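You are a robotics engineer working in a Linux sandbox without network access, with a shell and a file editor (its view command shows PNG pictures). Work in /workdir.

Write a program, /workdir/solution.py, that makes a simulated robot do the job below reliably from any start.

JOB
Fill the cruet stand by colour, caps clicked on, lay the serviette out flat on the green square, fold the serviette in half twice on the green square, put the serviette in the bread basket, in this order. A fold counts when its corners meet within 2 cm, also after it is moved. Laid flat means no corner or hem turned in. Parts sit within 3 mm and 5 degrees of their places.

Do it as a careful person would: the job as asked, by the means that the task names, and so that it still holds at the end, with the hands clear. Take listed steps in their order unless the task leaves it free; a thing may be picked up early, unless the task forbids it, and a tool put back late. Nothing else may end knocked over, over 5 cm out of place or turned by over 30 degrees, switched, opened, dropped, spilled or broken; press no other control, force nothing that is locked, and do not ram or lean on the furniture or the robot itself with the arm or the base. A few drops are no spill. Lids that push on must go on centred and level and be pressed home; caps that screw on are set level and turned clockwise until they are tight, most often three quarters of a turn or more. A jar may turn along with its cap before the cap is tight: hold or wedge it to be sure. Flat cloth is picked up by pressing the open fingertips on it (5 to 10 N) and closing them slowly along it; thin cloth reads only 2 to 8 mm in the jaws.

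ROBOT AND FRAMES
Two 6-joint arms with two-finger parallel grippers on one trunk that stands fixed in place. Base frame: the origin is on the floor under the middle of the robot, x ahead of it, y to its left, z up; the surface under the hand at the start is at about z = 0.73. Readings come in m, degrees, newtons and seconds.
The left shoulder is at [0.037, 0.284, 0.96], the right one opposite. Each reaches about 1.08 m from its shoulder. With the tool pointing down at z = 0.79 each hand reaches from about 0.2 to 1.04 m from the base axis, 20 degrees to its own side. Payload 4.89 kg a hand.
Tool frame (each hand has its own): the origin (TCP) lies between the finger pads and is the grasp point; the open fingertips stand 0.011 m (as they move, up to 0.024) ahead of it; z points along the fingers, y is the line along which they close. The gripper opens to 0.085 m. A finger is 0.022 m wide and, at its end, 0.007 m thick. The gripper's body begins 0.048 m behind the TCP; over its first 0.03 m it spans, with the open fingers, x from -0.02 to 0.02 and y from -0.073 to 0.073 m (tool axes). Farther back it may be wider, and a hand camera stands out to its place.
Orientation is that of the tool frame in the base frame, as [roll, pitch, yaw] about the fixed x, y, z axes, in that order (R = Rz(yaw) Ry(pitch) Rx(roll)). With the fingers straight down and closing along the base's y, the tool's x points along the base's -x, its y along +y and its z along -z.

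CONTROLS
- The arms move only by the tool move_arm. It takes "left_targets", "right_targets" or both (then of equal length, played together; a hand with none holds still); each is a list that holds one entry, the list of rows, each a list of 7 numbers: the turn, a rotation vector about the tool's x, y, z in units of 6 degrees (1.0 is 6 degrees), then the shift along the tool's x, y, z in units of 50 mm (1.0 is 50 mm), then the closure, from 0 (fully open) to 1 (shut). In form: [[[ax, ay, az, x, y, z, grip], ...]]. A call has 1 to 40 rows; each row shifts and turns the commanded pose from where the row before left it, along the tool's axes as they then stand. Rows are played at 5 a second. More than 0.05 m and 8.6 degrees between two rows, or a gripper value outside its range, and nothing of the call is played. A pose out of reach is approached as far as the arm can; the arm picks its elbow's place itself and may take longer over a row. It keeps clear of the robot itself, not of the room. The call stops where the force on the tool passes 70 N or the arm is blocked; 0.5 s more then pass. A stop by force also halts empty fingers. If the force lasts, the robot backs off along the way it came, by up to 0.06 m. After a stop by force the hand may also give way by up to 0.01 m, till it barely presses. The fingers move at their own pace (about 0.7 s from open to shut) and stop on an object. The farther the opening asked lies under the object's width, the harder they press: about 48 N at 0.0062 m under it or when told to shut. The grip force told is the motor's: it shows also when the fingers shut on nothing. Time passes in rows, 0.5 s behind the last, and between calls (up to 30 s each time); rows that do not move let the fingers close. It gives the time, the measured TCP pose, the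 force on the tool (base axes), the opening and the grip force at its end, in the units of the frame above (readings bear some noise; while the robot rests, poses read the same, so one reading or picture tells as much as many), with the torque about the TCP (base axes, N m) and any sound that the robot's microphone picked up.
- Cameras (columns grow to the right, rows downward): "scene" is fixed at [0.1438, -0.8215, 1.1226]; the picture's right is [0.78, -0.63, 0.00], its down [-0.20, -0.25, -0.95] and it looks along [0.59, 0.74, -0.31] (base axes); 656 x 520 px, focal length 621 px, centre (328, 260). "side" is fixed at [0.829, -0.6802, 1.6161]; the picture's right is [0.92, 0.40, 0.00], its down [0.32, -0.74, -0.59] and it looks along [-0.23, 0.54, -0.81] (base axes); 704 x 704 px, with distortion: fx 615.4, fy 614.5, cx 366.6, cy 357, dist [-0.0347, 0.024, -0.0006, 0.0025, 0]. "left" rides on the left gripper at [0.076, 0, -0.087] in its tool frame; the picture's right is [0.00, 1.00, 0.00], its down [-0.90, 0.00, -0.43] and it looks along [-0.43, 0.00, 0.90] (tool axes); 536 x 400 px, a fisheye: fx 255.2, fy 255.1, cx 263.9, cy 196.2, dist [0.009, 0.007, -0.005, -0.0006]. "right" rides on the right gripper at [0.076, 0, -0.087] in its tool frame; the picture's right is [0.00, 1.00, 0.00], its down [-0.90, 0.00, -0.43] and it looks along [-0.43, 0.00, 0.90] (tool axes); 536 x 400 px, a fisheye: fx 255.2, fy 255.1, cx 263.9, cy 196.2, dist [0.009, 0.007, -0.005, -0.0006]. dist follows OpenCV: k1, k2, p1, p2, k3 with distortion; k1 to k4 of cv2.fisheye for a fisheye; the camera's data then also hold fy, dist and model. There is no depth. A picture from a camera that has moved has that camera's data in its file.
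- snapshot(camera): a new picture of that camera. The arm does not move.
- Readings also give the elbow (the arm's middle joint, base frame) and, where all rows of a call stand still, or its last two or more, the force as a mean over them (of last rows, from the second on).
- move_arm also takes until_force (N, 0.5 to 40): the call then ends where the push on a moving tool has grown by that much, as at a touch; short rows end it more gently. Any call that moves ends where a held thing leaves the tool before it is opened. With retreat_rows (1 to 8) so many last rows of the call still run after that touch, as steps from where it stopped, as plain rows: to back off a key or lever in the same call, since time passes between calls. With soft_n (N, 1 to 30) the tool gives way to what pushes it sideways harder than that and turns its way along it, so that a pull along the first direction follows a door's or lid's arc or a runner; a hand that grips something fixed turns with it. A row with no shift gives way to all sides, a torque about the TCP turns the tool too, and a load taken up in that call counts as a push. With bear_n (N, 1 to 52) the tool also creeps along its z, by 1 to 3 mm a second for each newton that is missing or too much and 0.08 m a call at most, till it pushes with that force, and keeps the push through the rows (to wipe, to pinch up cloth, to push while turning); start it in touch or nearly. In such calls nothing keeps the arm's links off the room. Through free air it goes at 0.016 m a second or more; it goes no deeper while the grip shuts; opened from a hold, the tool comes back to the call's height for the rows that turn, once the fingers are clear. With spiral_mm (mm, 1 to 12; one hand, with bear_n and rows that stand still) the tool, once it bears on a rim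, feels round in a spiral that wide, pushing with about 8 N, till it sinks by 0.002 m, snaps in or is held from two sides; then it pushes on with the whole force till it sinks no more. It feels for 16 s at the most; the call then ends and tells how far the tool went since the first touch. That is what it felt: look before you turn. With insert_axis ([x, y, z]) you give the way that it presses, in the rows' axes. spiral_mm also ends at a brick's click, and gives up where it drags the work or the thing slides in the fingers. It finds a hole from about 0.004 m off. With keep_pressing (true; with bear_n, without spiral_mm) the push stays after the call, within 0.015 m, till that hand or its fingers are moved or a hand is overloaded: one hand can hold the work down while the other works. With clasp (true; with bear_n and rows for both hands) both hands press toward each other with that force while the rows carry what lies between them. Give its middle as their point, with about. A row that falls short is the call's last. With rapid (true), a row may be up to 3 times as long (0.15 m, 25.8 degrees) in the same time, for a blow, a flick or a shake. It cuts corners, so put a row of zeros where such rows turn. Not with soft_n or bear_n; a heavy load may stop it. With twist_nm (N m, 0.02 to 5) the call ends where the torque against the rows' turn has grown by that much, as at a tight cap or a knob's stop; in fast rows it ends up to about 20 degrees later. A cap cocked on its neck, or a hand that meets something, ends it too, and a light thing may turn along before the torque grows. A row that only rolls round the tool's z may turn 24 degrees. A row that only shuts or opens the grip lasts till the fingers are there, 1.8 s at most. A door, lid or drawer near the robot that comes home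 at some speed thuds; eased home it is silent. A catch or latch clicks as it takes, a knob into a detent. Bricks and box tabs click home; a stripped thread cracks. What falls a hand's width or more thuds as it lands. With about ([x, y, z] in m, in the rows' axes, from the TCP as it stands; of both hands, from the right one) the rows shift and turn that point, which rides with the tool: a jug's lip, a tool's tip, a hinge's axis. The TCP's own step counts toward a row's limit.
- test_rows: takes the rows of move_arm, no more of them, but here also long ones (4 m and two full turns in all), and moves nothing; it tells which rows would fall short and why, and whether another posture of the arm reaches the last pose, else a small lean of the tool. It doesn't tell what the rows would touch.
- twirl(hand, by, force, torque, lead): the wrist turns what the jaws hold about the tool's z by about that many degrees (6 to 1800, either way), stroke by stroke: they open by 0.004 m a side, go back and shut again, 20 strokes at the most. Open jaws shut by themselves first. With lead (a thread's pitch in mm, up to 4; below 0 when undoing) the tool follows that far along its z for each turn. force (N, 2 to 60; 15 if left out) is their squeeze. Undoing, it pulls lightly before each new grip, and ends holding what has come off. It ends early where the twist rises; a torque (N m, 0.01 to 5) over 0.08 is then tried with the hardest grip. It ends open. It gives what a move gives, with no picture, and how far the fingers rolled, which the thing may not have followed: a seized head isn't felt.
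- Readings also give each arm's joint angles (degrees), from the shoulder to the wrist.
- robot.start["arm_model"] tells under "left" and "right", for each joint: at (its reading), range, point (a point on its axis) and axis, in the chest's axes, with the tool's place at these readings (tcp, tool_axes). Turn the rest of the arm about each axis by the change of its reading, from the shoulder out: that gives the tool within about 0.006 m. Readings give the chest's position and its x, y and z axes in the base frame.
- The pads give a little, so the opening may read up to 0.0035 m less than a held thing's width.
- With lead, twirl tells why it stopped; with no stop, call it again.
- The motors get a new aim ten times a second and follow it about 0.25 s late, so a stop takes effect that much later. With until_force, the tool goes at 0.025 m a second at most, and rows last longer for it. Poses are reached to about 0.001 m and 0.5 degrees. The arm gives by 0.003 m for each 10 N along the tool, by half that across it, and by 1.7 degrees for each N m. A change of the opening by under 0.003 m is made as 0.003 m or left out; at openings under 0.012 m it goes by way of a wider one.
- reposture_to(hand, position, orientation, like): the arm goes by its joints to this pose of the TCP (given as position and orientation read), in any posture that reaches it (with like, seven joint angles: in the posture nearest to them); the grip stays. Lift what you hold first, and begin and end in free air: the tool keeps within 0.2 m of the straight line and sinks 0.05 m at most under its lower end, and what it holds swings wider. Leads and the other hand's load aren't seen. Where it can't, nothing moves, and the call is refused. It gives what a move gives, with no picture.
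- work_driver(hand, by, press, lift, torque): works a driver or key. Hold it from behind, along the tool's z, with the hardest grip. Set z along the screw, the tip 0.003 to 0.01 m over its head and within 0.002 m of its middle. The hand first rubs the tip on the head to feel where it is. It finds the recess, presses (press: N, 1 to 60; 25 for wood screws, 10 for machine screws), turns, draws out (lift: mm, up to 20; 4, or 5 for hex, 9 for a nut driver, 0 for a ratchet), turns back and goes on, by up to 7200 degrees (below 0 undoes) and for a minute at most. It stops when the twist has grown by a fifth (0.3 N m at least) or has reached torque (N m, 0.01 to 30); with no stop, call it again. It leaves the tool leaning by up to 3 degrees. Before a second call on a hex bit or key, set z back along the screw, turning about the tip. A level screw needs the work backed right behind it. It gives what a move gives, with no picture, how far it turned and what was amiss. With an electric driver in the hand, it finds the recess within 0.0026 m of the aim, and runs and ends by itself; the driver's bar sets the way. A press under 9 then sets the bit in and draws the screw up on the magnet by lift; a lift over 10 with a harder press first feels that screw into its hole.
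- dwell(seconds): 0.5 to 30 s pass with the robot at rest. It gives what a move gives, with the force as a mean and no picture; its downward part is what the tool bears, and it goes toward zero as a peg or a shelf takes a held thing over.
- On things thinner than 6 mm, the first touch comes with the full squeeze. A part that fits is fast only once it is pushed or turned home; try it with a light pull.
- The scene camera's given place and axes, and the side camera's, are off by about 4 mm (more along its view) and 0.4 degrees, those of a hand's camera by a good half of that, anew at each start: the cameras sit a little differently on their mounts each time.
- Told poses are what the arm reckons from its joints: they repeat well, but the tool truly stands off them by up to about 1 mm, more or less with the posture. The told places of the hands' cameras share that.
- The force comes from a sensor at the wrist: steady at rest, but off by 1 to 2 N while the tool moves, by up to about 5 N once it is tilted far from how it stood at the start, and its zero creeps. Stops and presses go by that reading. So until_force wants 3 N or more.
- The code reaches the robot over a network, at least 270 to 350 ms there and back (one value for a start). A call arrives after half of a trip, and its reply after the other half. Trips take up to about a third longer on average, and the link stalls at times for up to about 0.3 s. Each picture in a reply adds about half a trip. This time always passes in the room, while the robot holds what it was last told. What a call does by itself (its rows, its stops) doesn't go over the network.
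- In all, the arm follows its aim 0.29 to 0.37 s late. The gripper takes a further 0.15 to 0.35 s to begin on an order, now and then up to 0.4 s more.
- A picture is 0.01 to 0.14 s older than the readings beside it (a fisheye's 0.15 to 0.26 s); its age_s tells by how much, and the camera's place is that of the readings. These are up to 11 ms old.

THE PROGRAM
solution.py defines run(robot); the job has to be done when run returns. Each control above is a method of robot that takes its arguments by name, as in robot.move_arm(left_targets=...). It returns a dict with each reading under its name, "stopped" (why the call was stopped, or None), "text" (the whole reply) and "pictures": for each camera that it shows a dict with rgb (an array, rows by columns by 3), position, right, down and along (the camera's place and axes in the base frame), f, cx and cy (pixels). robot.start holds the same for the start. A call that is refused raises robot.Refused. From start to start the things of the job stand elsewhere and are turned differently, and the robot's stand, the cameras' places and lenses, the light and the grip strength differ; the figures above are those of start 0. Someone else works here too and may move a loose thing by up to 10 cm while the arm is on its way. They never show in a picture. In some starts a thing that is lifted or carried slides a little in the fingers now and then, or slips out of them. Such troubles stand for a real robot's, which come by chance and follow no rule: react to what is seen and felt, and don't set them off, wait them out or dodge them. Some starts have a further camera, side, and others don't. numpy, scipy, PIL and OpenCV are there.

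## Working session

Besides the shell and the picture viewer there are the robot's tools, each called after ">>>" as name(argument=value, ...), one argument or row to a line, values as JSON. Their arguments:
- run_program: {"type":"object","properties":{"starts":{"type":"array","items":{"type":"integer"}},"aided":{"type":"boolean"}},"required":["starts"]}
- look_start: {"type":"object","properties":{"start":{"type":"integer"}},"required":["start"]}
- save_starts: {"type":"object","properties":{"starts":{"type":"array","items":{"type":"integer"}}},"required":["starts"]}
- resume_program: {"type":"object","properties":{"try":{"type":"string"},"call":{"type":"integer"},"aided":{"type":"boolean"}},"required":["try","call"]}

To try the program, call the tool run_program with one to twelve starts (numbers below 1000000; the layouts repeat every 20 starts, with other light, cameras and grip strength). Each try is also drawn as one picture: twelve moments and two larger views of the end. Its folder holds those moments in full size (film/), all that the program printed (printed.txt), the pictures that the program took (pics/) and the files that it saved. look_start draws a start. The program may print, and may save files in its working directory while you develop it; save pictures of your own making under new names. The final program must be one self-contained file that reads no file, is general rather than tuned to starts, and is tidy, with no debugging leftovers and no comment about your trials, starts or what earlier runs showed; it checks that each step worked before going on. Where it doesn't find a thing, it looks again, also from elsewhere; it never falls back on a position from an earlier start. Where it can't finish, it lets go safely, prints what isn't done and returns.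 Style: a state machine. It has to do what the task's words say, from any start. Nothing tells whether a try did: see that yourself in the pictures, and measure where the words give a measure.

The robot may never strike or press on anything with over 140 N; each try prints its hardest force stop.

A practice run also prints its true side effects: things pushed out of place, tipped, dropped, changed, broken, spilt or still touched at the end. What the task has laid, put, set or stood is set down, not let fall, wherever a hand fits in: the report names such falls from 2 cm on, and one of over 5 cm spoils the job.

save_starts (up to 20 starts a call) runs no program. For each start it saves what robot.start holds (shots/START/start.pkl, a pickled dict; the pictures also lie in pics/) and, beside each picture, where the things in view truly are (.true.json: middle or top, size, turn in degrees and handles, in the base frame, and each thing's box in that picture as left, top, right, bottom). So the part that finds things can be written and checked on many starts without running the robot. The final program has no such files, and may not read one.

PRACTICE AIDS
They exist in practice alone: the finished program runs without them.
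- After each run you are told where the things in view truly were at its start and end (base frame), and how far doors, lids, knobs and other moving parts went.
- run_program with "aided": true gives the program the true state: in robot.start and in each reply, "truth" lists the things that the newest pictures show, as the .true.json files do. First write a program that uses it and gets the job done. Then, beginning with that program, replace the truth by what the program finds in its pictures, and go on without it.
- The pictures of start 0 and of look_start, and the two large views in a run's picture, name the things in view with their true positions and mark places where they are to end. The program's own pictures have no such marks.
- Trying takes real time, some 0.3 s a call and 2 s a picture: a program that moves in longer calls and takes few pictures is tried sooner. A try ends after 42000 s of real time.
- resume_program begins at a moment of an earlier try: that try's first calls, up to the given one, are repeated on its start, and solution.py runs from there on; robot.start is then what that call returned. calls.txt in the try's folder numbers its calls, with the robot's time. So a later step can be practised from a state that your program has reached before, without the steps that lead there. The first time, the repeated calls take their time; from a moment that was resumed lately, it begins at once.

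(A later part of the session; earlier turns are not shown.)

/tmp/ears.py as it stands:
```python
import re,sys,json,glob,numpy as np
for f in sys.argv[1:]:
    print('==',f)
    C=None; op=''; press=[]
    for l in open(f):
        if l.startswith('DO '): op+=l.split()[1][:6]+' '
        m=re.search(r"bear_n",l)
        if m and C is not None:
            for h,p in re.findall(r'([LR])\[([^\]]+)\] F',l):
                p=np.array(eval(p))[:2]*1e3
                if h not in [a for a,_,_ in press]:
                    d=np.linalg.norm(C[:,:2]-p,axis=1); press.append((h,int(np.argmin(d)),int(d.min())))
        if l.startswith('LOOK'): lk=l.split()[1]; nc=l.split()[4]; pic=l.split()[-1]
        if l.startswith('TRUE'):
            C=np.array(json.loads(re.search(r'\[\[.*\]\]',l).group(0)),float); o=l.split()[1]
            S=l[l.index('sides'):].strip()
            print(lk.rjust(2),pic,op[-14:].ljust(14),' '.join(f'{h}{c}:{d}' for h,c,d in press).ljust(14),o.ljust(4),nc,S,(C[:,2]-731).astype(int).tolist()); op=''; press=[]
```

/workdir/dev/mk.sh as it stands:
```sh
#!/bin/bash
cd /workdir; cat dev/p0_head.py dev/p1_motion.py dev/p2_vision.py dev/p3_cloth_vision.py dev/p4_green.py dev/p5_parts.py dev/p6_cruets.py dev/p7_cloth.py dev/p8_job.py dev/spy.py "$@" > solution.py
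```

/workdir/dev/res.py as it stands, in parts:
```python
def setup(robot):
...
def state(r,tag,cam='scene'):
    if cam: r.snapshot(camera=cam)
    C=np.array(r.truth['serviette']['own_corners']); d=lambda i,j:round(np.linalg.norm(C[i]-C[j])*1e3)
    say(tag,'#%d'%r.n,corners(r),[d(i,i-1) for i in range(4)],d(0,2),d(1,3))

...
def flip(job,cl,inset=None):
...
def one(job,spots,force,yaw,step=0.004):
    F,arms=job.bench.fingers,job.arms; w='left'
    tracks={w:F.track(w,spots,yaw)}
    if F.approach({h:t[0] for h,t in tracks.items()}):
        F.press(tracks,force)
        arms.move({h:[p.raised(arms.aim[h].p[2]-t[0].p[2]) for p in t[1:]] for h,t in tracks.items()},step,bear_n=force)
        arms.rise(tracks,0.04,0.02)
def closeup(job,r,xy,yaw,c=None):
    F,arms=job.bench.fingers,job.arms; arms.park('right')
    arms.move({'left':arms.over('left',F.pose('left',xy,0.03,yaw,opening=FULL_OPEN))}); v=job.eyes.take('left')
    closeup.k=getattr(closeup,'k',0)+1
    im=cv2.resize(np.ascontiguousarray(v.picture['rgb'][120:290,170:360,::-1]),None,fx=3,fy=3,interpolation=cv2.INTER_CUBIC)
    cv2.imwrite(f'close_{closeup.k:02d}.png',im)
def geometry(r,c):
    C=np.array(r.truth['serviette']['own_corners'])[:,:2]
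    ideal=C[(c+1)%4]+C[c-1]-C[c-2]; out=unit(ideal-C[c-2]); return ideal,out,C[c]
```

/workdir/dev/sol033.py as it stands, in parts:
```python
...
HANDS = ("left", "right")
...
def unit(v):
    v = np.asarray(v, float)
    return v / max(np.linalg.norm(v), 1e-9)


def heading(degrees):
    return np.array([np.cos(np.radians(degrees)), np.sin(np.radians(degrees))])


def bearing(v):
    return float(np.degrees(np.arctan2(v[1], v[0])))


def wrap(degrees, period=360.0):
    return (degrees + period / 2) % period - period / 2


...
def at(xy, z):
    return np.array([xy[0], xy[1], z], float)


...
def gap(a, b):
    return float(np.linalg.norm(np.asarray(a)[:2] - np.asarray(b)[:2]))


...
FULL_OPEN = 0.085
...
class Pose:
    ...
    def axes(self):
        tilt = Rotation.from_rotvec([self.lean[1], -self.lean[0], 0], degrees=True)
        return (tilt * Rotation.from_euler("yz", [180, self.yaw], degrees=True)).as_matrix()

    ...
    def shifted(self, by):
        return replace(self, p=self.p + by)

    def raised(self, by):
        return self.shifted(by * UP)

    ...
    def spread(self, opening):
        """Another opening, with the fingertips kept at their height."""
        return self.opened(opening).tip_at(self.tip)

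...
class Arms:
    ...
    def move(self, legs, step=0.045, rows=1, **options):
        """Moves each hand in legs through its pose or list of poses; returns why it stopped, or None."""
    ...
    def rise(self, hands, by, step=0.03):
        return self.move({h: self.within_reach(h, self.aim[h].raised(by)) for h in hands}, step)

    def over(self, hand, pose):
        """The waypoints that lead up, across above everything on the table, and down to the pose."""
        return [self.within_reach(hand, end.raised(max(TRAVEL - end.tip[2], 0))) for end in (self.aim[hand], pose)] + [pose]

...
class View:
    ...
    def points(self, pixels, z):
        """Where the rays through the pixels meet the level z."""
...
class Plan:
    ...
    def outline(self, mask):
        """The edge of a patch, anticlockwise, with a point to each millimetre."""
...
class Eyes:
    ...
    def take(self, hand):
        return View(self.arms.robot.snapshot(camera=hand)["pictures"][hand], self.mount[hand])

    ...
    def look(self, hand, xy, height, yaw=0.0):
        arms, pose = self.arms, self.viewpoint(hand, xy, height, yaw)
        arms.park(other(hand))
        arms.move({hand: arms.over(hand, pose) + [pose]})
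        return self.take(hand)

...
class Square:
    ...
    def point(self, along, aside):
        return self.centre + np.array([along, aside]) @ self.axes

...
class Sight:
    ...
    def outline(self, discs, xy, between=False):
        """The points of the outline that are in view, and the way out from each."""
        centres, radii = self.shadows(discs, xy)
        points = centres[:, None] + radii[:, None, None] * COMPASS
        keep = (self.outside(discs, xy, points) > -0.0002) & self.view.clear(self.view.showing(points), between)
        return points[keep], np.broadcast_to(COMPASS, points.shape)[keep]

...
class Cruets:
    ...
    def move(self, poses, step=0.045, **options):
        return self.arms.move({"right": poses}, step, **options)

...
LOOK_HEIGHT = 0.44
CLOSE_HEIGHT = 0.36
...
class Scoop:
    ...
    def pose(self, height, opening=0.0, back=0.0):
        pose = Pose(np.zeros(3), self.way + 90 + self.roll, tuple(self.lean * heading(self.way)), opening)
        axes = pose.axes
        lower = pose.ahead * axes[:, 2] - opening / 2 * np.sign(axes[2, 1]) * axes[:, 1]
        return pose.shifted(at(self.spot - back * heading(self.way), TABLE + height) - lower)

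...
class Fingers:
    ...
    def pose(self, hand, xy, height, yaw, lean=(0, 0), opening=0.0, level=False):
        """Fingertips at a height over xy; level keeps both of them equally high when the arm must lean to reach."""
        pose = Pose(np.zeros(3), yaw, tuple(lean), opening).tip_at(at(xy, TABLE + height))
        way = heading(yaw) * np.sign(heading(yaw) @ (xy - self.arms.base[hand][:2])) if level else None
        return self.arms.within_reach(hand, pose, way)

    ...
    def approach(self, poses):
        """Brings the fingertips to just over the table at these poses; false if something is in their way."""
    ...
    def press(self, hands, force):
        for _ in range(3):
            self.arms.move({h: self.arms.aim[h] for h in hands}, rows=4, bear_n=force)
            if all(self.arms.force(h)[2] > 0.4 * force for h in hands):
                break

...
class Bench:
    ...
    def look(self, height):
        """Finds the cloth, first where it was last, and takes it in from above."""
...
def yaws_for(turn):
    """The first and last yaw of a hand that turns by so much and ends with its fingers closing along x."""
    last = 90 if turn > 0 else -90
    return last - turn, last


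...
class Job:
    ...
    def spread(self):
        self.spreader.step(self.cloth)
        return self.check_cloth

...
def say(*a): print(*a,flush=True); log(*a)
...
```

View /tmp/a.png

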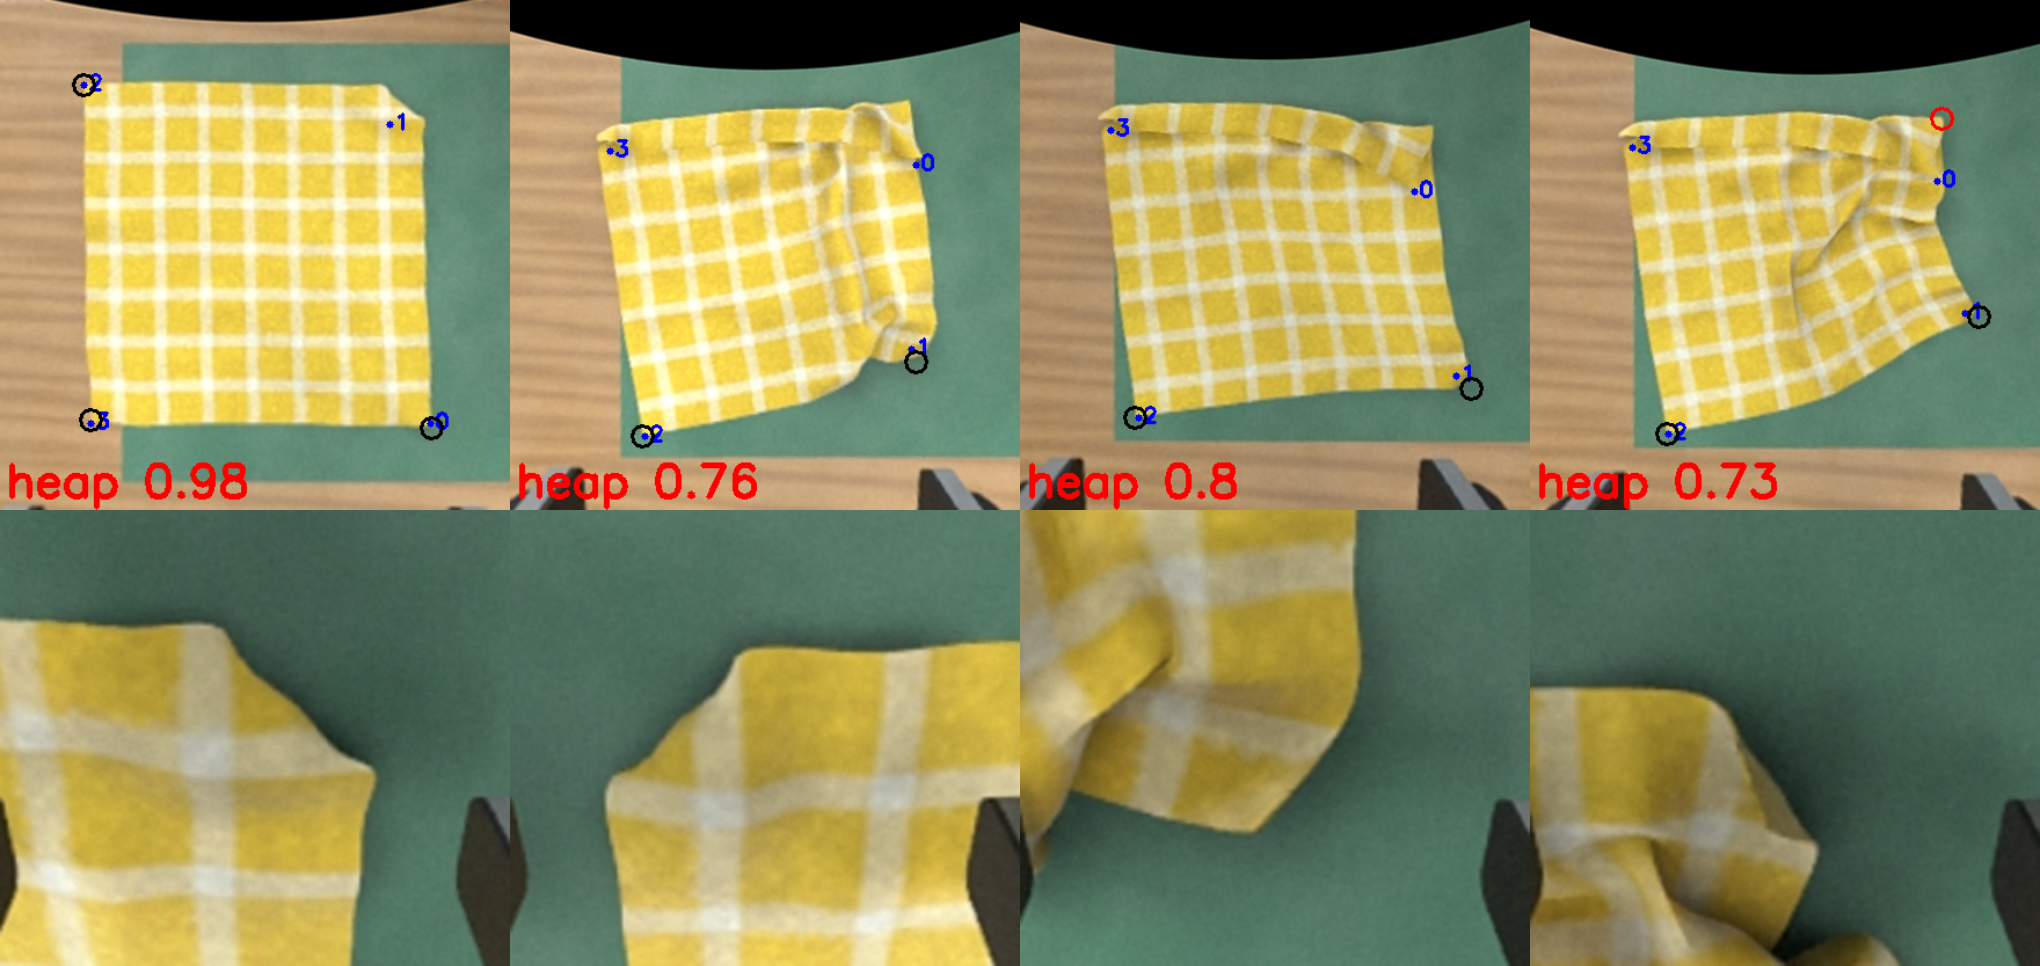

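```bash
cd /workdir; ls runs/039_start178/film runs/039_start178/pics; grep -E "^#|TRUE" runs/039_start178/log.txt | cut -c1-200 | sed -n 8,40p; python3 - <<'E'
import cv2,glob,numpy as np
C=[cv2.imread(f) for f in sorted(glob.glob('runs/039_start178/close_*.png'))]
F=cv2.imread(sorted(glob.glob('runs/039_start178/film/*.png'))[-1]); print(F.shape)
F=cv2.resize(F,(int(F.shape[1]*510/F.shape[0]),510))
cv2.imwrite('/tmp/a.png',np.hstack(C[4:]+[F]))
E
```

```text
runs/039_start178/film:
00_463s.png
01_465s.png
02_465s.png
03_492s.png
04_492s.png
05_522s.png
06_522s.png
07_550s.png
08_550s.png
09_581s.png
10_581s.png
11_585s.png

runs/039_start178/pics:
249_left.json
249_left.png
250_scene.json
250_scene.png
252_left.json
252_left.png
254_left.json
254_left.png
256_left.json
256_left.png
273_left.json
273_left.png
275_left.json
275_left.png
277_left.json
277_left.png
286_left.json
286_left.png
288_left.json
288_left.png
297_left.json
297_left.png
299_left.json
299_left.png
TRUE 0.98 0.739 [[738,426,737],[479,390,731],[445,127,731],[737,133,731]] sides [293, 262, 265, 292] diags 419 364
#8 t61 c478.4 test_rows   every row is in reach
#9 t82 c484.9 mv   L[0.7171, 0.4013, 0.7825] F[0.0, -0.8, 0.8] w0.0391 R[0.7128, 0.1593, 0.783] F[-0.3, 0.6, -0.5] w0.0403
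#10 t91 c486.4 mv   L[0.7147, 0.4012, 0.7565] F[0.6, -0.4, 1.1] w0.0391 R[0.7107, 0.1591, 0.7551] F[-0.1, 0.2, 0.1] w0.0403
#11 t106 c488.3 mv {'bear_n': 9}  L[0.7153, 0.4014, 0.7543] F[-1.5, -0.1, 9.5] w0.0397
#12 t146 c491.5 mv   L[0.73, 0.3882, 0.7561] F[-0.9, 2.1, 9.2] w0.0019
#13 t171 c493.4 mv {'bear_n': 9}  R[0.7109, 0.1593, 0.7535] F[-2.3, -1.0, 10.3] w0.0409
#14 t219 c496.7 mv   R[0.726, 0.1728, 0.7552] F[-1.8, -1.3, 8.5] w0.0015
#15 t266 c500.0 mv   L[0.7615, 0.3824, 1.1089] F[0.5, 0.6, -0.2] w0.0019 R[0.7556, 0.1722, 1.1078] F[-0.9, 0.1, 0.0] w0.0015
#16 t291 c501.8 mv {'until_force': 3} stopped in row 4 (left hand): touch L[0.7622, 0.3922, 1.109] F[0.7, -2.3, 0.1] w0.0019 R[0.7559, 0.1634, 1.1088] F[-0.9, 2.7, 0.1] w0.0015
#17 t356 c506.7 mv   L[0.5062, 0.3915, 0.7565] F[1.3, -2.6, 3.3] w0.0019 R[0.505, 0.1684, 0.7584] F[-0.4, 3.5, 0.7] w0.0015
#18 t404 c510.2 mv   L[0.5066, 0.392, 0.7557] F[0.3, 0.6, 2.9] w0.0295 R[0.5054, 0.1676, 0.7573] F[0.0, 0.5, 0.8] w0.0304
#19 t420 c511.7 mv   L[0.5064, 0.392, 0.8051] F[0.6, 0.7, 0.7] w0.0295 R[0.5055, 0.1676, 0.8074] F[0.4, 0.8, 0.1] w0.0304
#20 t434 c516.2 mv   R[0.4781, -0.3783, 1.063] F[-0.1, 0.5, 0.2] w0.0397
#21 t454 c521.7 mv   L[0.6852, 0.2791, 0.9943] F[0.5, 0.1, 0.9] w0.0853
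#22 t458 c521.7 snapshot {'camera': 'left'} 
TRUE 0.76 0.756 [[536,414,750],[696,410,755],[771,180,732],[524,150,756]] sides [264, 160, 243, 250] diags 332 312
#23 t469 c525.2 mv   L[0.6963, 0.4107, 0.7703] F[0.2, 0.7, 0.4] w0.0853
#24 t473 c525.2 snapshot {'camera': 'left'} 
#25 t489 c530.5 mv   L[0.6956, 0.4096, 0.77] F[0.4, 0.3, 1.0] w0.0853
#26 t492 c530.5 snapshot {'camera': 'left'} 
#27 t514 c536.3 mv   L[0.6975, 0.4112, 0.783] F[0.1, 0.9, 1.0] w0.0 R[0.5653, 0.2581, 0.7801] F[-0.4, 0.6, 0.4] w0.0
#28 t526 c537.8 mv   L[0.6975, 0.4113, 0.7583] F[0.4, 0.5, 0.7] w0.0 R[0.5637, 0.26, 0.7591] F[-0.8, 0.8, 0.4] w0.0
#29 t546 c539.7 mv {'bear_n': 6}  L[0.6976, 0.4113, 0.7559] F[0.0, 0.2, 5.5] w0.0 R[0.5639, 0.2603, 0.7549] F[-1.7, -0.4, 7.4] w0.0
#30 t594 c543.3 mv {'bear_n': 6}  L[0.7455, 0.4652, 0.7559] F[-1.2, -2.8, 7.3] w0.0 R[0.5643, 0.2607, 0.7549] F[-0.5, 0.4, 5.9] w0.0
#31 t614 c544.8 mv   L[0.7453, 0.4662, 0.7926] F[0.2, -0.2, 0.1] w0.0 R[0.5641, 0.26, 0.7923] F[0.0, 1.0, -0.5] w0.0
#32 t639 c549.8 mv   R[0.4777, -0.3783, 1.0627] F[-0.2, 0.1, -0.4] w0.0397
#33 t655 c553.1 mv   L[0.6901, 0.2866, 0.9948] F[0.6, -0.1, 0.4] w0.0853
#34 t658 c553.1 snapshot {'camera': 'left'} 
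TRUE 0.8 0.755 [[573,419,738],[732,454,746],[768,180,732],[520,156,755]] sides [269, 163, 277, 250] diags 309 366
#35 t669 c556.9 mv   L[0.7321, 0.4535, 0.7703] F[0.5, 0.1, 0.2] w0.0853
#36 t672 c556.9 snapshot {'camera': 'left'} 
#37 t693 c563.0 mv   L[0.734, 0.4549, 0.7839] F[0.4, 0.3, 1.0] w0.0 R[0.589, 0.3149, 0.7806] F[0.2, 0.6, -0.1] w0.0
(400, 640, 3)
```

View /tmp/a.png

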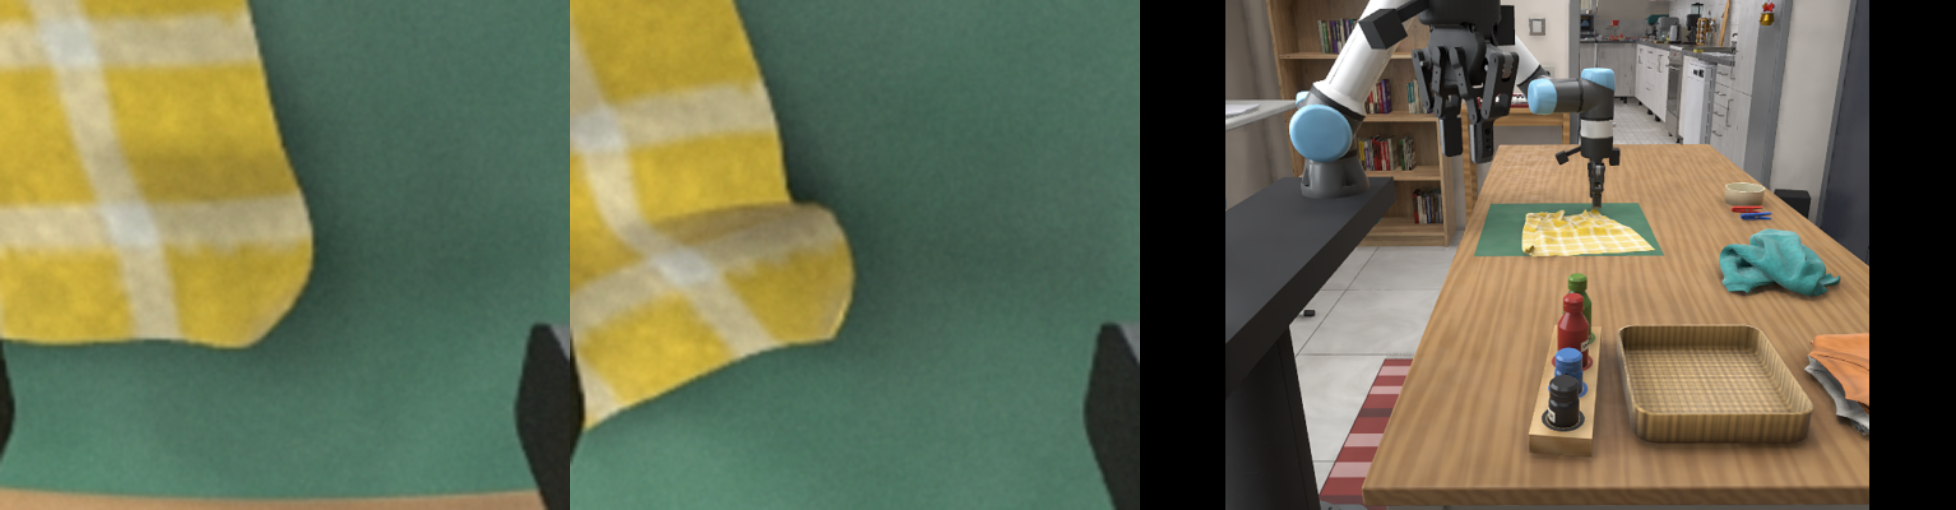

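```bash
cd /workdir; cat runs/036_start178/printed.txt | cut -c1-200; echo; tail -3 runs/039_start178/calls.txt | cut -c1-200; sed -n '205,210p' runs/039_start178/calls.txt | cut -c1-160; python3 /tmp/ears.py runs/033_start{168,170,171,173}/log.txt | cut -c1-130
```

```text
start #4 [[738,426,737],[479,390,731],[445,127,731],[737,133,731]] [293, 262, 265, 292] 419 364
hang #14 [[471,412,1096],[429,372,871],[457,150,854],[464,152,1056]] [263, 232, 224, 202] 357 290
hang3 #16 [[471,412,1096],[429,368,870],[449,143,854],[464,152,1056]] [263, 234, 226, 203] 363 287
side #17 [[471,412,1096],[429,368,870],[449,143,854],[464,152,1056]] [263, 234, 226, 203] 363 287
shakeV #19 [[471,412,1096],[428,369,870],[449,142,854],[464,152,1055]] [263, 234, 229, 202] 363 287
shakeH #21 [[472,412,1097],[458,371,874],[478,168,855],[464,152,1053]] [264, 227, 205, 199] 344 283
laid #23 [[728,411,747],[474,383,731],[457,114,731],[725,143,731]] [268, 256, 270, 270] 402 347
end #29 [[732,421,737],[476,384,731],[453,115,731],[734,131,731]] [290, 259, 270, 281] 414 361

251 581.2 s snapshot
252 584.5 s move_arm
253 584.9 s snapshot
205 458.0 s move_arm
206 463.5 s move_arm
207 463.9 s snapshot
208 464.6 s snapshot
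209 468.0 s move_arm
210 468.4 s snapshot
== runs/033_start168/log.txt
 1 183 ick pick pick                 0.3  1 sides [107, 88, 159, 176] diags 202 160 [0, 0, 0, 0]
 2 192 tease          L0:29          0.48 2 sides [204, 108, 164, 270] diags 250 248 [0, 0, 0, 0]
 3 210 lift_a         L3:34 R2:36    0.99 4 sides [292, 267, 294, 296] diags 401 412 [0, 0, 3, 0]
 4 219 square         L3:26 R0:17    0.99 4 sides [294, 291, 291, 297] diags 417 413 [0, 0, 3, 0]
 5 236 to_edg         L0:41 R1:42    0.97 2 sides [287, 289, 295, 295] diags 412 413 [-13, -6, 4, 0]
 6 249 fold                          0.5  4 sides [3, 293, 3, 296] diags 295 294 [3, 4, 2, 0]
 7 287 turn_h         L0:29 R1:127   0.52 4 sides [3, 293, 3, 296] diags 294 294 [2, 4, 1, 0]
 8 296 to_edg         L1:139 R1:37   0.49 4 sides [4, 291, 6, 291] diags 289 293 [3, -4, -10, 0]
 9 309 fold                          0.24 1 sides [2, 9, 3, 8] diags 9 8 [0, 0, 3, 0]
10 322 corner         L0:96          0.26 1 sides [5, 10, 3, 11] diags 9 10 [-8, -7, -5, -11]
11 335 into_b                        0.26 1 sides [1, 8, 5, 9] diags 8 9 [5, 5, 9, 4]
== runs/033_start170/log.txt
 1 154 ick pick pick                 0.35 1 sides [161, 99, 175, 182] diags 230 200 [0, 2, 0, 0]
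 2 163 tease          L0:12          0.66 2 sides [215, 202, 215, 291] diags 359 284 [0, 0, 0, 0]
 3 181 lift_a         L3:33 R2:36    0.99 4 sides [291, 289, 293, 294] diags 416 409 [0, 0, 3, 0]
 4 196 to_edg         L0:46 R1:43    0.97 2 sides [282, 289, 292, 292] diags 409 408 [-17, -10, 3, 0]
 5 209 fold                          0.5  4 sides [8, 296, 5, 291] diags 294 293 [7, 2, 1, 0]
 6 232 turn_h         L3:29 R1:121   0.51 4 sides [6, 297, 5, 292] diags 296 293 [4, 2, 1, 0]
 7 250 lift_a         L1:122 R1:26   0.49 2 sides [15, 282, 10, 293] diags 279 297 [6, 8, 5, 0]
 8 268 lift_a         L0:120 R1:107  0.51 2 sides [14, 249, 81, 287] diags 287 252 [4, 0, 9, 0]
 9 277 tease          L2:17          0.51 2 sides [14, 250, 89, 297] diags 297 254 [4, 0, 3, 0]
10 295 lift_a         L0:109 R1:56   0.51 3 sides [60, 270, 62, 292] diags 314 259 [2, 5, 7, 0]
11 313 lift_a         L3:36 R2:29    0.98 4 sides [294, 294, 286, 289] diags 413 410 [0, 0, 5, 0]
12 321 to_edg         L0:45 R1:39    0.97 2 sides [289, 291, 286, 287] diags 410 405 [-13, -15, 4, 0]
13 334 fold                          0.49 4 sides [3, 290, 14, 287] diags 285 292 [2, 6, 4, 0]
14 343 turn_h         L0:31 R1:117   0.51 3 sides [3, 293, 13, 290] diags 288 295 [2, 7, 2, 0]
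15 351 to_edg         L1:129 R2:33   0.51 4 sides [3, 294, 13, 291] diags 289 296 [2, 1, 0, 0]
16 364 fold                          0.28 1 sides [2, 24, 14, 15] diags 17 22 [1, 0, 4, 0]
17 377 corner         L0:90          0.27 1 sides [8, 25, 15, 18] diags 17 22 [-6, -11, -6, -13]
18 390 into_b                        0.35 1 sides [244, 26, 12, 264] diags 21 270 [4, 5, 4, 8]
19 403 shake_         R0:70          0.3  1 sides [80, 126, 35, 160] diags 131 139 [0, 20, 5, 0]
20 412 tease          L2:104         0.34 1 sides [88, 168, 25, 226] diags 192 201 [0, 3, 0, 0]
21 421 tease          L3:21          0.36 1 sides [128, 178, 22, 261] diags 200 241 [0, 3, 0, 0]
22 439 lift_a         L2:97 R3:33    0.83 3 sides [293, 277, 169, 236] diags 257 393 [0, 0, 1, 0]
23 457 lift_a         L0:34 R3:36    0.96 4 sides [288, 288, 286, 279] diags 409 398 [7, 0, 6, 0]
24 466 square         L0:24 R1:25    0.97 4 sides [289, 292, 294, 277] diags 410 404 [5, 1, 5, 0]
25 475 square         L3:22 R2:20    0.98 4 sides [294, 288, 295, 295] diags 417 412 [6, 1, 3, 0]
26 483 to_edg         L1:42 R2:45    0.98 4 sides [292, 294, 294, 294] diags 417 413 [5, -1, -4, 0]
== runs/033_start171/log.txt
 1 161 e_s pick pick                 0.31 0 sides [130, 86, 162, 182] diags 198 185 [0, 0, 0, 0]
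 2 168 tease          L0:25          0.36 1 sides [179, 85, 157, 210] diags 219 208 [0, 0, 0, 0]
 3 177 tease          L2:24          0.47 2 sides [203, 89, 263, 227] diags 304 240 [0, 2, 0, 0]
 4 195 lift_a         L3:32 R2:33    0.95 4 sides [270, 261, 289, 290] diags 377 407 [0, 4, 0, 1]
 5 204 square         L3:24 R2:22    0.98 4 sides [292, 287, 292, 296] diags 415 410 [0, 4, 0, 0]
 6 219 to_edg         L0:42 R1:40    0.95 2 sides [282, 284, 294, 294] diags 407 409 [-15, -2, 0, 0]
 7 232 fold                          0.49 4 sides [12, 294, 5, 294] diags 298 290 [10, 3, 0, 0]
 8 255 turn_h         L0:28 R1:126   0.51 4 sides [11, 294, 5, 293] diags 297 291 [8, 2, 0, 0]
 9 264 to_edg         L1:136 R1:37   0.51 4 sides [10, 292, 6, 294] diags 297 289 [8, 0, -2, 0]
10 277 fold                          0.27 1 sides [6, 16, 6, 20] diags 19 16 [2, 2, 7, 0]
11 290 corner         L0:91          0.27 0 sides [13, 16, 5, 27] diags 19 22 [0, -1, 3, -13]
12 303 into_b                        0.34 1 sides [249, 19, 5, 264] diags 20 265 [4, 4, 8, 0]
13 316 shake_         R0:69          0.26 1 sides [79, 165, 15, 128] diags 156 130 [10, 4, 13, 0]
14 325 tease          L2:88          0.28 1 sides [79, 175, 7, 137] diags 173 139 [12, 2, 9, 0]
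15 334 tease          L3:24          0.28 1 sides [80, 175, 8, 135] diags 172 138 [11, 2, 9, 0]
16 352 lift_a         L1:48 R3:30    0.85 3 sides [281, 293, 252, 192] diags 304 398 [0, 3, 25, 0]
17 370 lift_a set_do  L0:31 R3:35    0.41 2 sides [246, 214, 49, 154] diags 244 115 [8, 16, 1, 7]
18 385 lift_a set_do  L3:37          0.41 2 sides [231, 205, 42, 146] diags 234 111 [20, 12, 1, 8]
19 403 lift_a set_do  L0:61 R3:42    0.35 0 sides [216, 154, 104, 86] diags 233 144 [0, 0, 8, 0]
20 412 tease          L2:24          0.67 1 sides [249, 233, 157, 244] diags 378 209 [24, 2, 3, 0]
21 432 lift_a set_do  L3:15 R2:32    0.37 0 sides [186, 111, 179, 108] diags 290 78 [0, 4, 24, 0]
22 439 tease          L2:41          0.37 1 sides [186, 124, 173, 115] diags 296 67 [0, 2, 23, 0]
23 449 tease          L1:67          0.38 0 sides [188, 122, 174, 114] diags 296 72 [0, 1, 23, 0]
24 456 tease          L3:43          0.57 0 sides [250, 122, 169, 128] diags 290 160 [0, 1, 11, 0]
25 463 tease          L2:51          0.67 1 sides [268, 127, 185, 126] diags 310 175 [4, 0, 11, 0]
26 481 lift_a         L1:76 R0:42    0.63 1 sides [213, 139, 285, 222] diags 406 151 [0, 4, 16, 2]
27 491 shake_         L1:106         0.35 1 sides [66, 157, 141, 131] diags 68 203 [4, 21, 36, 0]
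== runs/033_start173/log.txt
 1 158 ick pick pick                 0.31 1 sides [104, 95, 174, 159] diags 195 171 [0, 0, 0, 0]
 2 167 tease          L0:32          0.37 2 sides [196, 99, 184, 141] diags 218 229 [0, 0, 0, 2]
 3 178 tease          L3:23          0.58 1 sides [216, 115, 227, 247] diags 232 313 [0, 0, 0, 2]
 4 187 tease          L0:29          0.72 2 sides [222, 169, 232, 290] diags 328 306 [0, 2, 0, 2]
 5 205 lift_a         L3:34 R2:32    0.9  4 sides [291, 234, 287, 281] diags 403 368 [0, 0, 2, 2]
 6 214 square         L3:22 R0:23    0.97 4 sides [294, 291, 286, 285] diags 407 411 [0, 0, 3, 1]
 7 229 to_edg         L0:44 R1:43    0.97 2 sides [285, 290, 290, 283] diags 401 412 [-15, -5, 3, 1]
 8 242 fold                          0.49 4 sides [4, 291, 12, 283] diags 281 293 [4, 2, 2, 0]
 9 267 turn_h         L0:32 R1:119   0.5  4 sides [3, 292, 11, 284] diags 282 294 [2, 1, 2, 0]
10 276 to_edg         L1:132 R2:30   0.5  4 sides [3, 294, 11, 287] diags 285 296 [2, -1, -1, 0]
11 289 fold                          0.26 1 sides [2, 18, 6, 11] diags 13 16 [1, 0, 0, 0]
12 302 corner         L0:94          0.26 1 sides [4, 19, 8, 12] diags 13 17 [-8, -9, -9, -11]
13 315 into_b                        0.26 1 sides [1, 18, 8, 11] diags 11 18 [5, 4, 5, 4]
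```

```bash
cd /workdir; cat > dev/e25.py <<'E'
def iron(job,r,tip,out,secs,tag,force=8):
    F,arms=job.bench.fingers,job.arms; yaw=wrap(bearing(out),180)
    P=lambda run,h:F.pose('left',tip+run*out,h,yaw)
    arms.move({'left':arms.over('left',P(-0.045,0.03))}); arms.move({'left':[P(-0.045,0.006),P(-0.008,0.005)]},0.008)
    arms.move({'left':arms.aim['left']},rows=int(secs*5),bear_n=force)
    arms.move({'left':replace(arms.aim['left'].raised(0.05),opening=FULL_OPEN)}); job.eyes.take('left'); state(r,tag,None)
def run(robot):
    r,job=setup(robot); b,S,arms,F=job.bench,job.spreader,job.arms,job.bench.fingers
    state(r,'start',None); ideal,out,tip=geometry(r,0); out=unit([1,1])
    iron(job,r,tip,out,1,'iron0 1s'); iron(job,r,tip,out,8,'iron0 8s')
    cl=b.look(LOOK_HEIGHT); c=1
    lay=flip(job,cl); state(r,'laid',None)
    arms.move({h:arms.aim[h].spread(0.03) for h in HANDS},rows=3); arms.rise(HANDS,0.05); b.where=lay.centre
    cl=b.look(CLOSE_HEIGHT); state(r,'flipped',None)
    ideal,out,tip=geometry(r,c)
    one(job,[tip-0.025*out,tip+0.06*out],6,wrap(bearing(out),180),0.012)
    cl=b.look(CLOSE_HEIGHT); state(r,'drawn',None)
    ideal,out,tip=geometry(r,c); tip=tip+0.008*out
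    for secs in (1,8,8,8):
        iron(job,r,tip,out,secs,'iron1 %d'%secs)
    closeup(job,r,tip,0)
E
dev/mk.sh dev/lab7.py dev/mounts.py dev/res.py dev/e25.py
```

```text
(no output)
```

>>> resume_program(
  try="033_start178",
  call=207,
  aided=true,
)

```text
start 178: the program ran to its end; ended at 622 s after 59 calls; force stops 0; side effects: none; picture: runs/040_start178/film.png
truly, at the start (base frame, m): cruet stand middle [0.586, -0.313, 0.742], turned -97.0 degrees; oil cruet middle [0.47, -0.45, 0.78], turned -58.0 degrees; vinegar cruet middle [0.419, -0.154, 0.78], turned 76.0 degrees; salt cruet middle [0.481, -0.242, 0.757], turned -83.0 degrees; pepper cruet middle [0.481, -0.309, 0.757], turned -92.0 degrees; oil cap middle [0.411, -0.315, 0.739], turned -37.0 degrees; vinegar cap middle [0.493, -0.359, 0.739], turned 61.0 degrees; salt cap middle [0.392, -0.414, 0.739], turned 79.0 degrees; pepper cap middle [0.415, -0.244, 0.739], turned 114.0 degrees; serviette middle [0.571, -0.003, 0.746], its own corners [[0.594, 0.06, 0.731], [0.504, 0.034, 0.733], [0.533, -0.123, 0.731], [0.647, 0.004, 0.731]], 31% lying open; green square top [0.6, 0.35, 0.73], turned -90.0 degrees; basket top [0.753, -0.32, 0.734], turned -90.0 degrees; bread basket middle [0.753, -0.32, 0.75], turned -90.0 degrees
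truly, at the end (base frame, m): cruet stand middle [0.587, -0.313, 0.742], turned -97.0 degrees; oil cruet middle [0.599, -0.221, 0.788], turned -55.0 degrees; vinegar cruet middle [0.591, -0.286, 0.788], turned 79.0 degrees; salt cruet middle [0.583, -0.349, 0.765], turned -81.0 degrees; pepper cruet middle [0.576, -0.409, 0.765], turned -89.0 degrees; oil cap middle [0.599, -0.221, 0.838], turned -94.0 degrees; vinegar cap middle [0.591, -0.286, 0.838], turned 65.0 degrees; salt cap middle [0.583, -0.349, 0.793], turned 43.0 degrees; pepper cap middle [0.576, -0.409, 0.793], turned -23.0 degrees; serviette middle [0.651, 0.356, 0.732], its own corners [[0.587, 0.481, 0.741], [0.763, 0.516, 0.746], [0.812, 0.227, 0.732], [0.573, 0.218, 0.756]], 85% lying open; green square top [0.6, 0.35, 0.73], turned -90.0 degrees; basket top [0.753, -0.32, 0.734], turned -90.0 degrees; peg middle [1.04, 0.45, 0.738], turned -6.0 degrees; peg tin middle [1.06, 0.54, 0.75], turned -90.0 degrees; peg middle [1.045, 0.395, 0.738], turned 5.0 degrees; bread basket middle [0.753, -0.32, 0.75], turned -90.0 degrees
start #1 [[738,426,737],[479,390,731],[445,127,731],[737,133,731]] [293, 262, 265, 292] 419 364
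iron0 1s #6 [[739,426,736],[479,390,731],[445,127,731],[737,133,731]] [293, 263, 265, 292] 419 364
iron0 8s #11 [[740,426,735],[479,390,731],[445,127,731],[737,133,731]] [293, 264, 265, 292] 420 364
laid #23 [[526,418,748],[698,437,754],[771,169,732],[527,143,749]] [275, 173, 279, 246] 350 340
flipped #28 [[535,415,742],[695,438,754],[771,170,732],[532,153,756]] [262, 162, 279, 241] 340 328
drawn #37 [[587,481,741],[748,499,754],[812,227,732],[573,218,756]] [264, 163, 280, 240] 339 331
iron1 1 #42 [[587,481,741],[763,517,746],[812,227,732],[573,218,756]] [264, 180, 294, 240] 339 354
iron1 8 #47 [[587,481,741],[763,516,746],[812,227,732],[573,218,756]] [264, 180, 293, 240] 339 354
iron1 8 #52 [[587,481,741],[763,516,745],[812,227,732],[573,218,756]] [264, 179, 293, 240] 339 354
iron1 8 #57 [[587,481,741],[763,516,746],[812,227,732],[573,218,756]] [264, 180, 293, 240] 339 354
```

```bash
cd /workdir; python3 - <<'E'
import cv2,glob,numpy as np
L=[cv2.resize(cv2.imread(f),(510,510)) for f in sorted(glob.glob('runs/040_start178/look_*.png'))]
C=[cv2.imread(f) for f in sorted(glob.glob('runs/040_start178/close_*.png'))]
cv2.imwrite('/tmp/a.png',np.hstack(L[1:]+C))
E
grep -E "^#(3[89]|4[0-9]|5[0-2]) " runs/040_start178/log.txt | cut -c1-160
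```

```text
#38 t862 c560.7 mv   L[0.723, 0.4722, 0.7843] F[0.9, 0.5, 0.1] w0.0
#39 t889 c563.5 mv   L[0.7479, 0.499, 0.7589] F[0.6, 0.5, 0.3] w0.0
#40 t916 c565.6 mv {'bear_n': 8}  L[0.7489, 0.4988, 0.7558] F[-1.2, -0.2, 9.2] w0.0
#41 t932 c567.1 mv   L[0.7481, 0.4989, 0.8021] F[0.7, 0.5, 0.1] w0.0853
#42 t936 c567.1 snapshot {'camera': 'left'} 
#43 t947 c569.9 mv   L[0.723, 0.4722, 0.7838] F[0.4, 0.2, 0.5] w0.0
#44 t972 c572.6 mv   L[0.748, 0.4991, 0.7594] F[0.3, -0.2, 0.7] w0.0
#45 t1077 c581.6 mv {'bear_n': 8}  L[0.7486, 0.499, 0.756] F[-0.1, 0.2, 8.5] w0.0
#46 t1091 c583.0 mv   L[0.7483, 0.499, 0.8022] F[0.7, 0.1, 0.1] w0.0856
#47 t1094 c583.0 snapshot {'camera': 'left'} 
#48 t1103 c585.9 mv   L[0.7226, 0.4724, 0.7843] F[0.6, 0.4, 0.4] w0.0
#49 t1124 c588.8 mv   L[0.7479, 0.4987, 0.7587] F[0.3, 0.3, 0.5] w0.0
#50 t1201 c597.8 mv {'bear_n': 8}  L[0.7483, 0.4986, 0.7559] F[1.3, -0.4, 7.0] w0.0
#51 t1209 c600.0 mv   L[0.748, 0.4987, 0.8026] F[0.4, 0.2, 0.0] w0.0853
#52 t1212 c600.0 snapshot {'camera': 'left'} 
```

View /tmp/a.png

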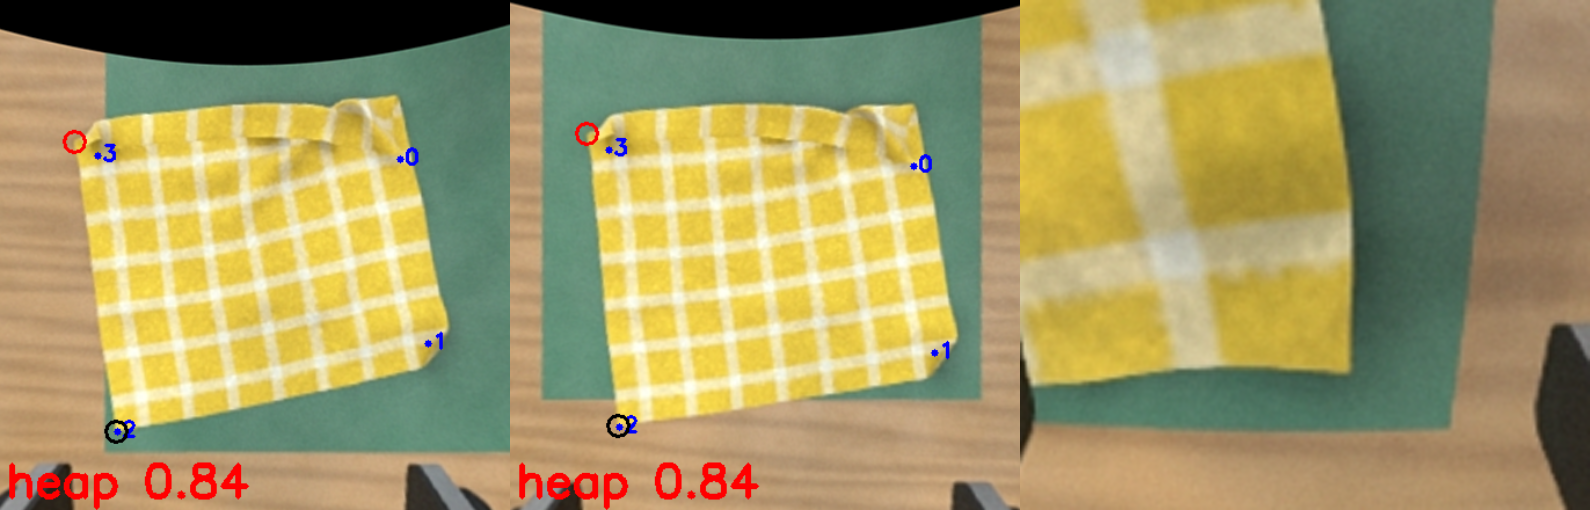

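```bash
cd /workdir; cat >> dev/res.py <<'E'
def stump_of(cl,near,out):
    o=cl.outline[np.linalg.norm(cl.outline-near,axis=1)<0.08]; s=o[np.argmax(o@out)]
    return cl.points[((s-cl.points)@out<0.006)&(np.linalg.norm(cl.points-s,axis=1)<0.06)].mean(0)+0.003*out
def strip(job,r,stump,out,behind=0.044,w=0.032,peek=True):
    F,arms,b=job.bench.fingers,job.arms,job.bench; green=b.green; spot=stump-behind*out
    turn=wrap(green.turn+180-bearing(out)); shares=np.linspace(0,1,2+int(abs(turn)/25)); pivot,radius=green.point(0.01,0),0.17
    arc=[pivot+radius*heading(bearing(out)+s*turn) for s in shares[1:]]; first,last=yaws_for(turn)
    track=F.track('left',[spot]+arc+[green.point(b.edge+0.009,0)],list(first+shares*turn)+[last])
    F.approach({'left':track[0]}); F.press(['left'],6)
    arms.move({'left':[p.raised(arms.aim['left'].p[2]-track[0].p[2]) for p in track[1:]]},0.02,bear_n=6)
    if peek: state(r,'at edge')
    aim=arms.aim['left']; a=green.axes[0]
    arms.move({'left':[replace(aim.spread(w*k/6).shifted(at(-a*w/2*k/6,0)),yaw=aim.yaw+k%2) for k in (1,2,3,4,5,6,6)]})
    if peek: state(r,'opened')
    arms.move({'left':arms.aim['left'].shifted(at(0.07*a,0))},0.005,bear_n=8)
    arms.rise(['left'],0.04,0.02); b.where=green.centre
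E
cat > dev/e26.py <<'E'
def run(robot):
    r,job=setup(robot); b,S,arms,F=job.bench,job.spreader,job.arms,job.bench.fingers
    state(r,'start',None); c=1
    for k in range(2):
        cl=b.look(LOOK_HEIGHT); ideal,out,tip=geometry(r,c)
        if gap(ideal,tip)<0.012: break
        st=stump_of(cl,tip,out); say(st,out)
        strip(job,r,st,out); state(r,'stripped')
    else: cl=b.look(LOOK_HEIGHT)
E
dev/mk.sh dev/lab7.py dev/mounts.py dev/res.py dev/e26.py
```

```text
(no output)
```

>>> resume_program(
  try="033_start178",
  call=207,
  aided=true,
)

```text
start 178: the program ran to its end; ended at 523 s after 31 calls; force stops 2, the hardest at 76 N; side effects: none; picture: runs/041_start178/film.png
truly, at the start (base frame, m): cruet stand middle [0.586, -0.313, 0.742], turned -97.0 degrees; oil cruet middle [0.47, -0.45, 0.78], turned -58.0 degrees; vinegar cruet middle [0.419, -0.154, 0.78], turned 76.0 degrees; salt cruet middle [0.481, -0.242, 0.757], turned -83.0 degrees; pepper cruet middle [0.481, -0.309, 0.757], turned -92.0 degrees; oil cap middle [0.411, -0.315, 0.739], turned -37.0 degrees; vinegar cap middle [0.493, -0.359, 0.739], turned 61.0 degrees; salt cap middle [0.392, -0.414, 0.739], turned 79.0 degrees; pepper cap middle [0.415, -0.244, 0.739], turned 114.0 degrees; serviette middle [0.571, -0.003, 0.746], its own corners [[0.594, 0.06, 0.731], [0.504, 0.034, 0.733], [0.533, -0.123, 0.731], [0.647, 0.004, 0.731]], 31% lying open; green square top [0.6, 0.35, 0.73], turned -90.0 degrees; basket top [0.753, -0.32, 0.734], turned -90.0 degrees; bread basket middle [0.753, -0.32, 0.75], turned -90.0 degrees
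truly, at the end (base frame, m): cruet stand middle [0.587, -0.313, 0.742], turned -97.0 degrees; oil cruet middle [0.599, -0.221, 0.788], turned -55.0 degrees; vinegar cruet middle [0.591, -0.286, 0.788], turned 79.0 degrees; salt cruet middle [0.583, -0.349, 0.765], turned -81.0 degrees; pepper cruet middle [0.576, -0.409, 0.765], turned -89.0 degrees; oil cap middle [0.599, -0.221, 0.838], turned -94.0 degrees; vinegar cap middle [0.591, -0.286, 0.838], turned 65.0 degrees; salt cap middle [0.583, -0.349, 0.793], turned 43.0 degrees; pepper cap middle [0.576, -0.409, 0.793], turned -23.0 degrees; serviette middle [0.463, 0.304, 0.724], its own corners [[0.488, 0.51, 0.737], [0.386, 0.334, 0.635], [0.429, 0.096, 0.731], [0.657, 0.275, 0.731]], 86% lying open; green square top [0.6, 0.35, 0.73], turned -90.0 degrees; basket top [0.753, -0.32, 0.734], turned -90.0 degrees; bread basket middle [0.753, -0.32, 0.75], turned -90.0 degrees
start #1 [[738,426,737],[479,390,731],[445,127,731],[737,133,731]] [293, 262, 265, 292] 419 364
[0.4639452  0.40699926] [-0.7119832   0.70219649]
at edge #8 [[582,499,737],[364,356,703],[448,103,731],[706,236,731]] [291, 263, 268, 290] 418 364
opened #10 [[575,501,736],[372,359,700],[447,103,731],[705,239,731]] [293, 250, 269, 292] 418 355
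stripped #13 [[576,501,736],[376,363,695],[447,104,731],[705,239,731]] [292, 246, 271, 291] 417 353
[0.37616385 0.39255922] [-0.9501461   0.31180505]
at edge #22 [[506,509,738],[380,344,653],[433,98,731],[667,269,731]] [289, 224, 263, 290] 417 307
opened #24 [[501,511,737],[384,340,647],[432,98,731],[666,271,731]] [291, 226, 261, 291] 419 302
stripped #27 [[488,510,737],[386,335,635],[429,96,731],[657,275,731]] [290, 227, 261, 290] 418 294
```

```bash
cd /workdir; grep -E "^#" runs/041_start178/log.txt | cut -c1-260 | sed -n 4,14p; ls runs/041_start178/pics; python3 - <<'E'
import cv2,glob,numpy as np
L=[cv2.resize(cv2.imread(f),(520,520)) for f in sorted(glob.glob('runs/041_start178/look_*.png'))]
S=[cv2.imread(f) for f in sorted(glob.glob('runs/041_start178/pics/*scene.png'))]
cv2.imwrite('/tmp/a.png',np.hstack(L[1:2]+S[1:3]))
E
```

```text
#4 t21 c470.5 mv   L[0.4953, 0.3768, 0.7843] F[1.1, 0.7, 1.1] w0.0
#5 t27 c472.0 mv   L[0.4955, 0.3759, 0.7574] F[0.7, 0.4, 0.9] w0.0
#6 t47 c473.9 mv {'bear_n': 6}  L[0.4955, 0.3757, 0.7552] F[-2.4, 0.4, 9.6] w0.0
#7 t89 c477.1 mv {'bear_n': 6}  L[0.3805, 0.3502, 0.755] F[2.3, 0.4, 8.1] w0.0
#8 t95 c477.1 snapshot {'camera': 'scene'} 
#9 t123 c480.1 mv   L[0.3641, 0.35, 0.7543] F[1.8, -0.4, 8.3] w0.0325
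#10 t128 c480.1 snapshot {'camera': 'scene'} 
#11 t173 c484.6 mv {'bear_n': 8} stopped in row 13 (left hand): the force on the tool passed its limit at 76 N (the readings are from after the stop); the commanded pose is now the measured one L[0.3856, 0.3496, 0.7519] F[0.1, -1.4, 0.8] w0.0335 stops so far: 
#12 t198 c486.8 mv   L[0.3854, 0.3497, 0.7929] F[0.6, -0.3, -0.4] w0.0332 stops so far: 1, the hardest at 76 N
#13 t202 c486.8 snapshot {'camera': 'scene'} 
#14 t220 c491.9 mv   L[0.6647, 0.3508, 1.0735] F[0.2, 0.1, -0.2] w0.0849 stops so far: 1, the hardest at 76 N
249_left.json
249_left.png
250_scene.json
250_scene.png
252_left.json
252_left.png
257_scene.json
257_scene.png
259_scene.json
259_scene.png
262_scene.json
262_scene.png
264_left.json
264_left.png
266_left.json
266_left.png
271_scene.json
271_scene.png
273_scene.json
273_scene.png
276_scene.json
276_scene.png
278_left.json
278_left.png
280_left.json
280_left.png
```

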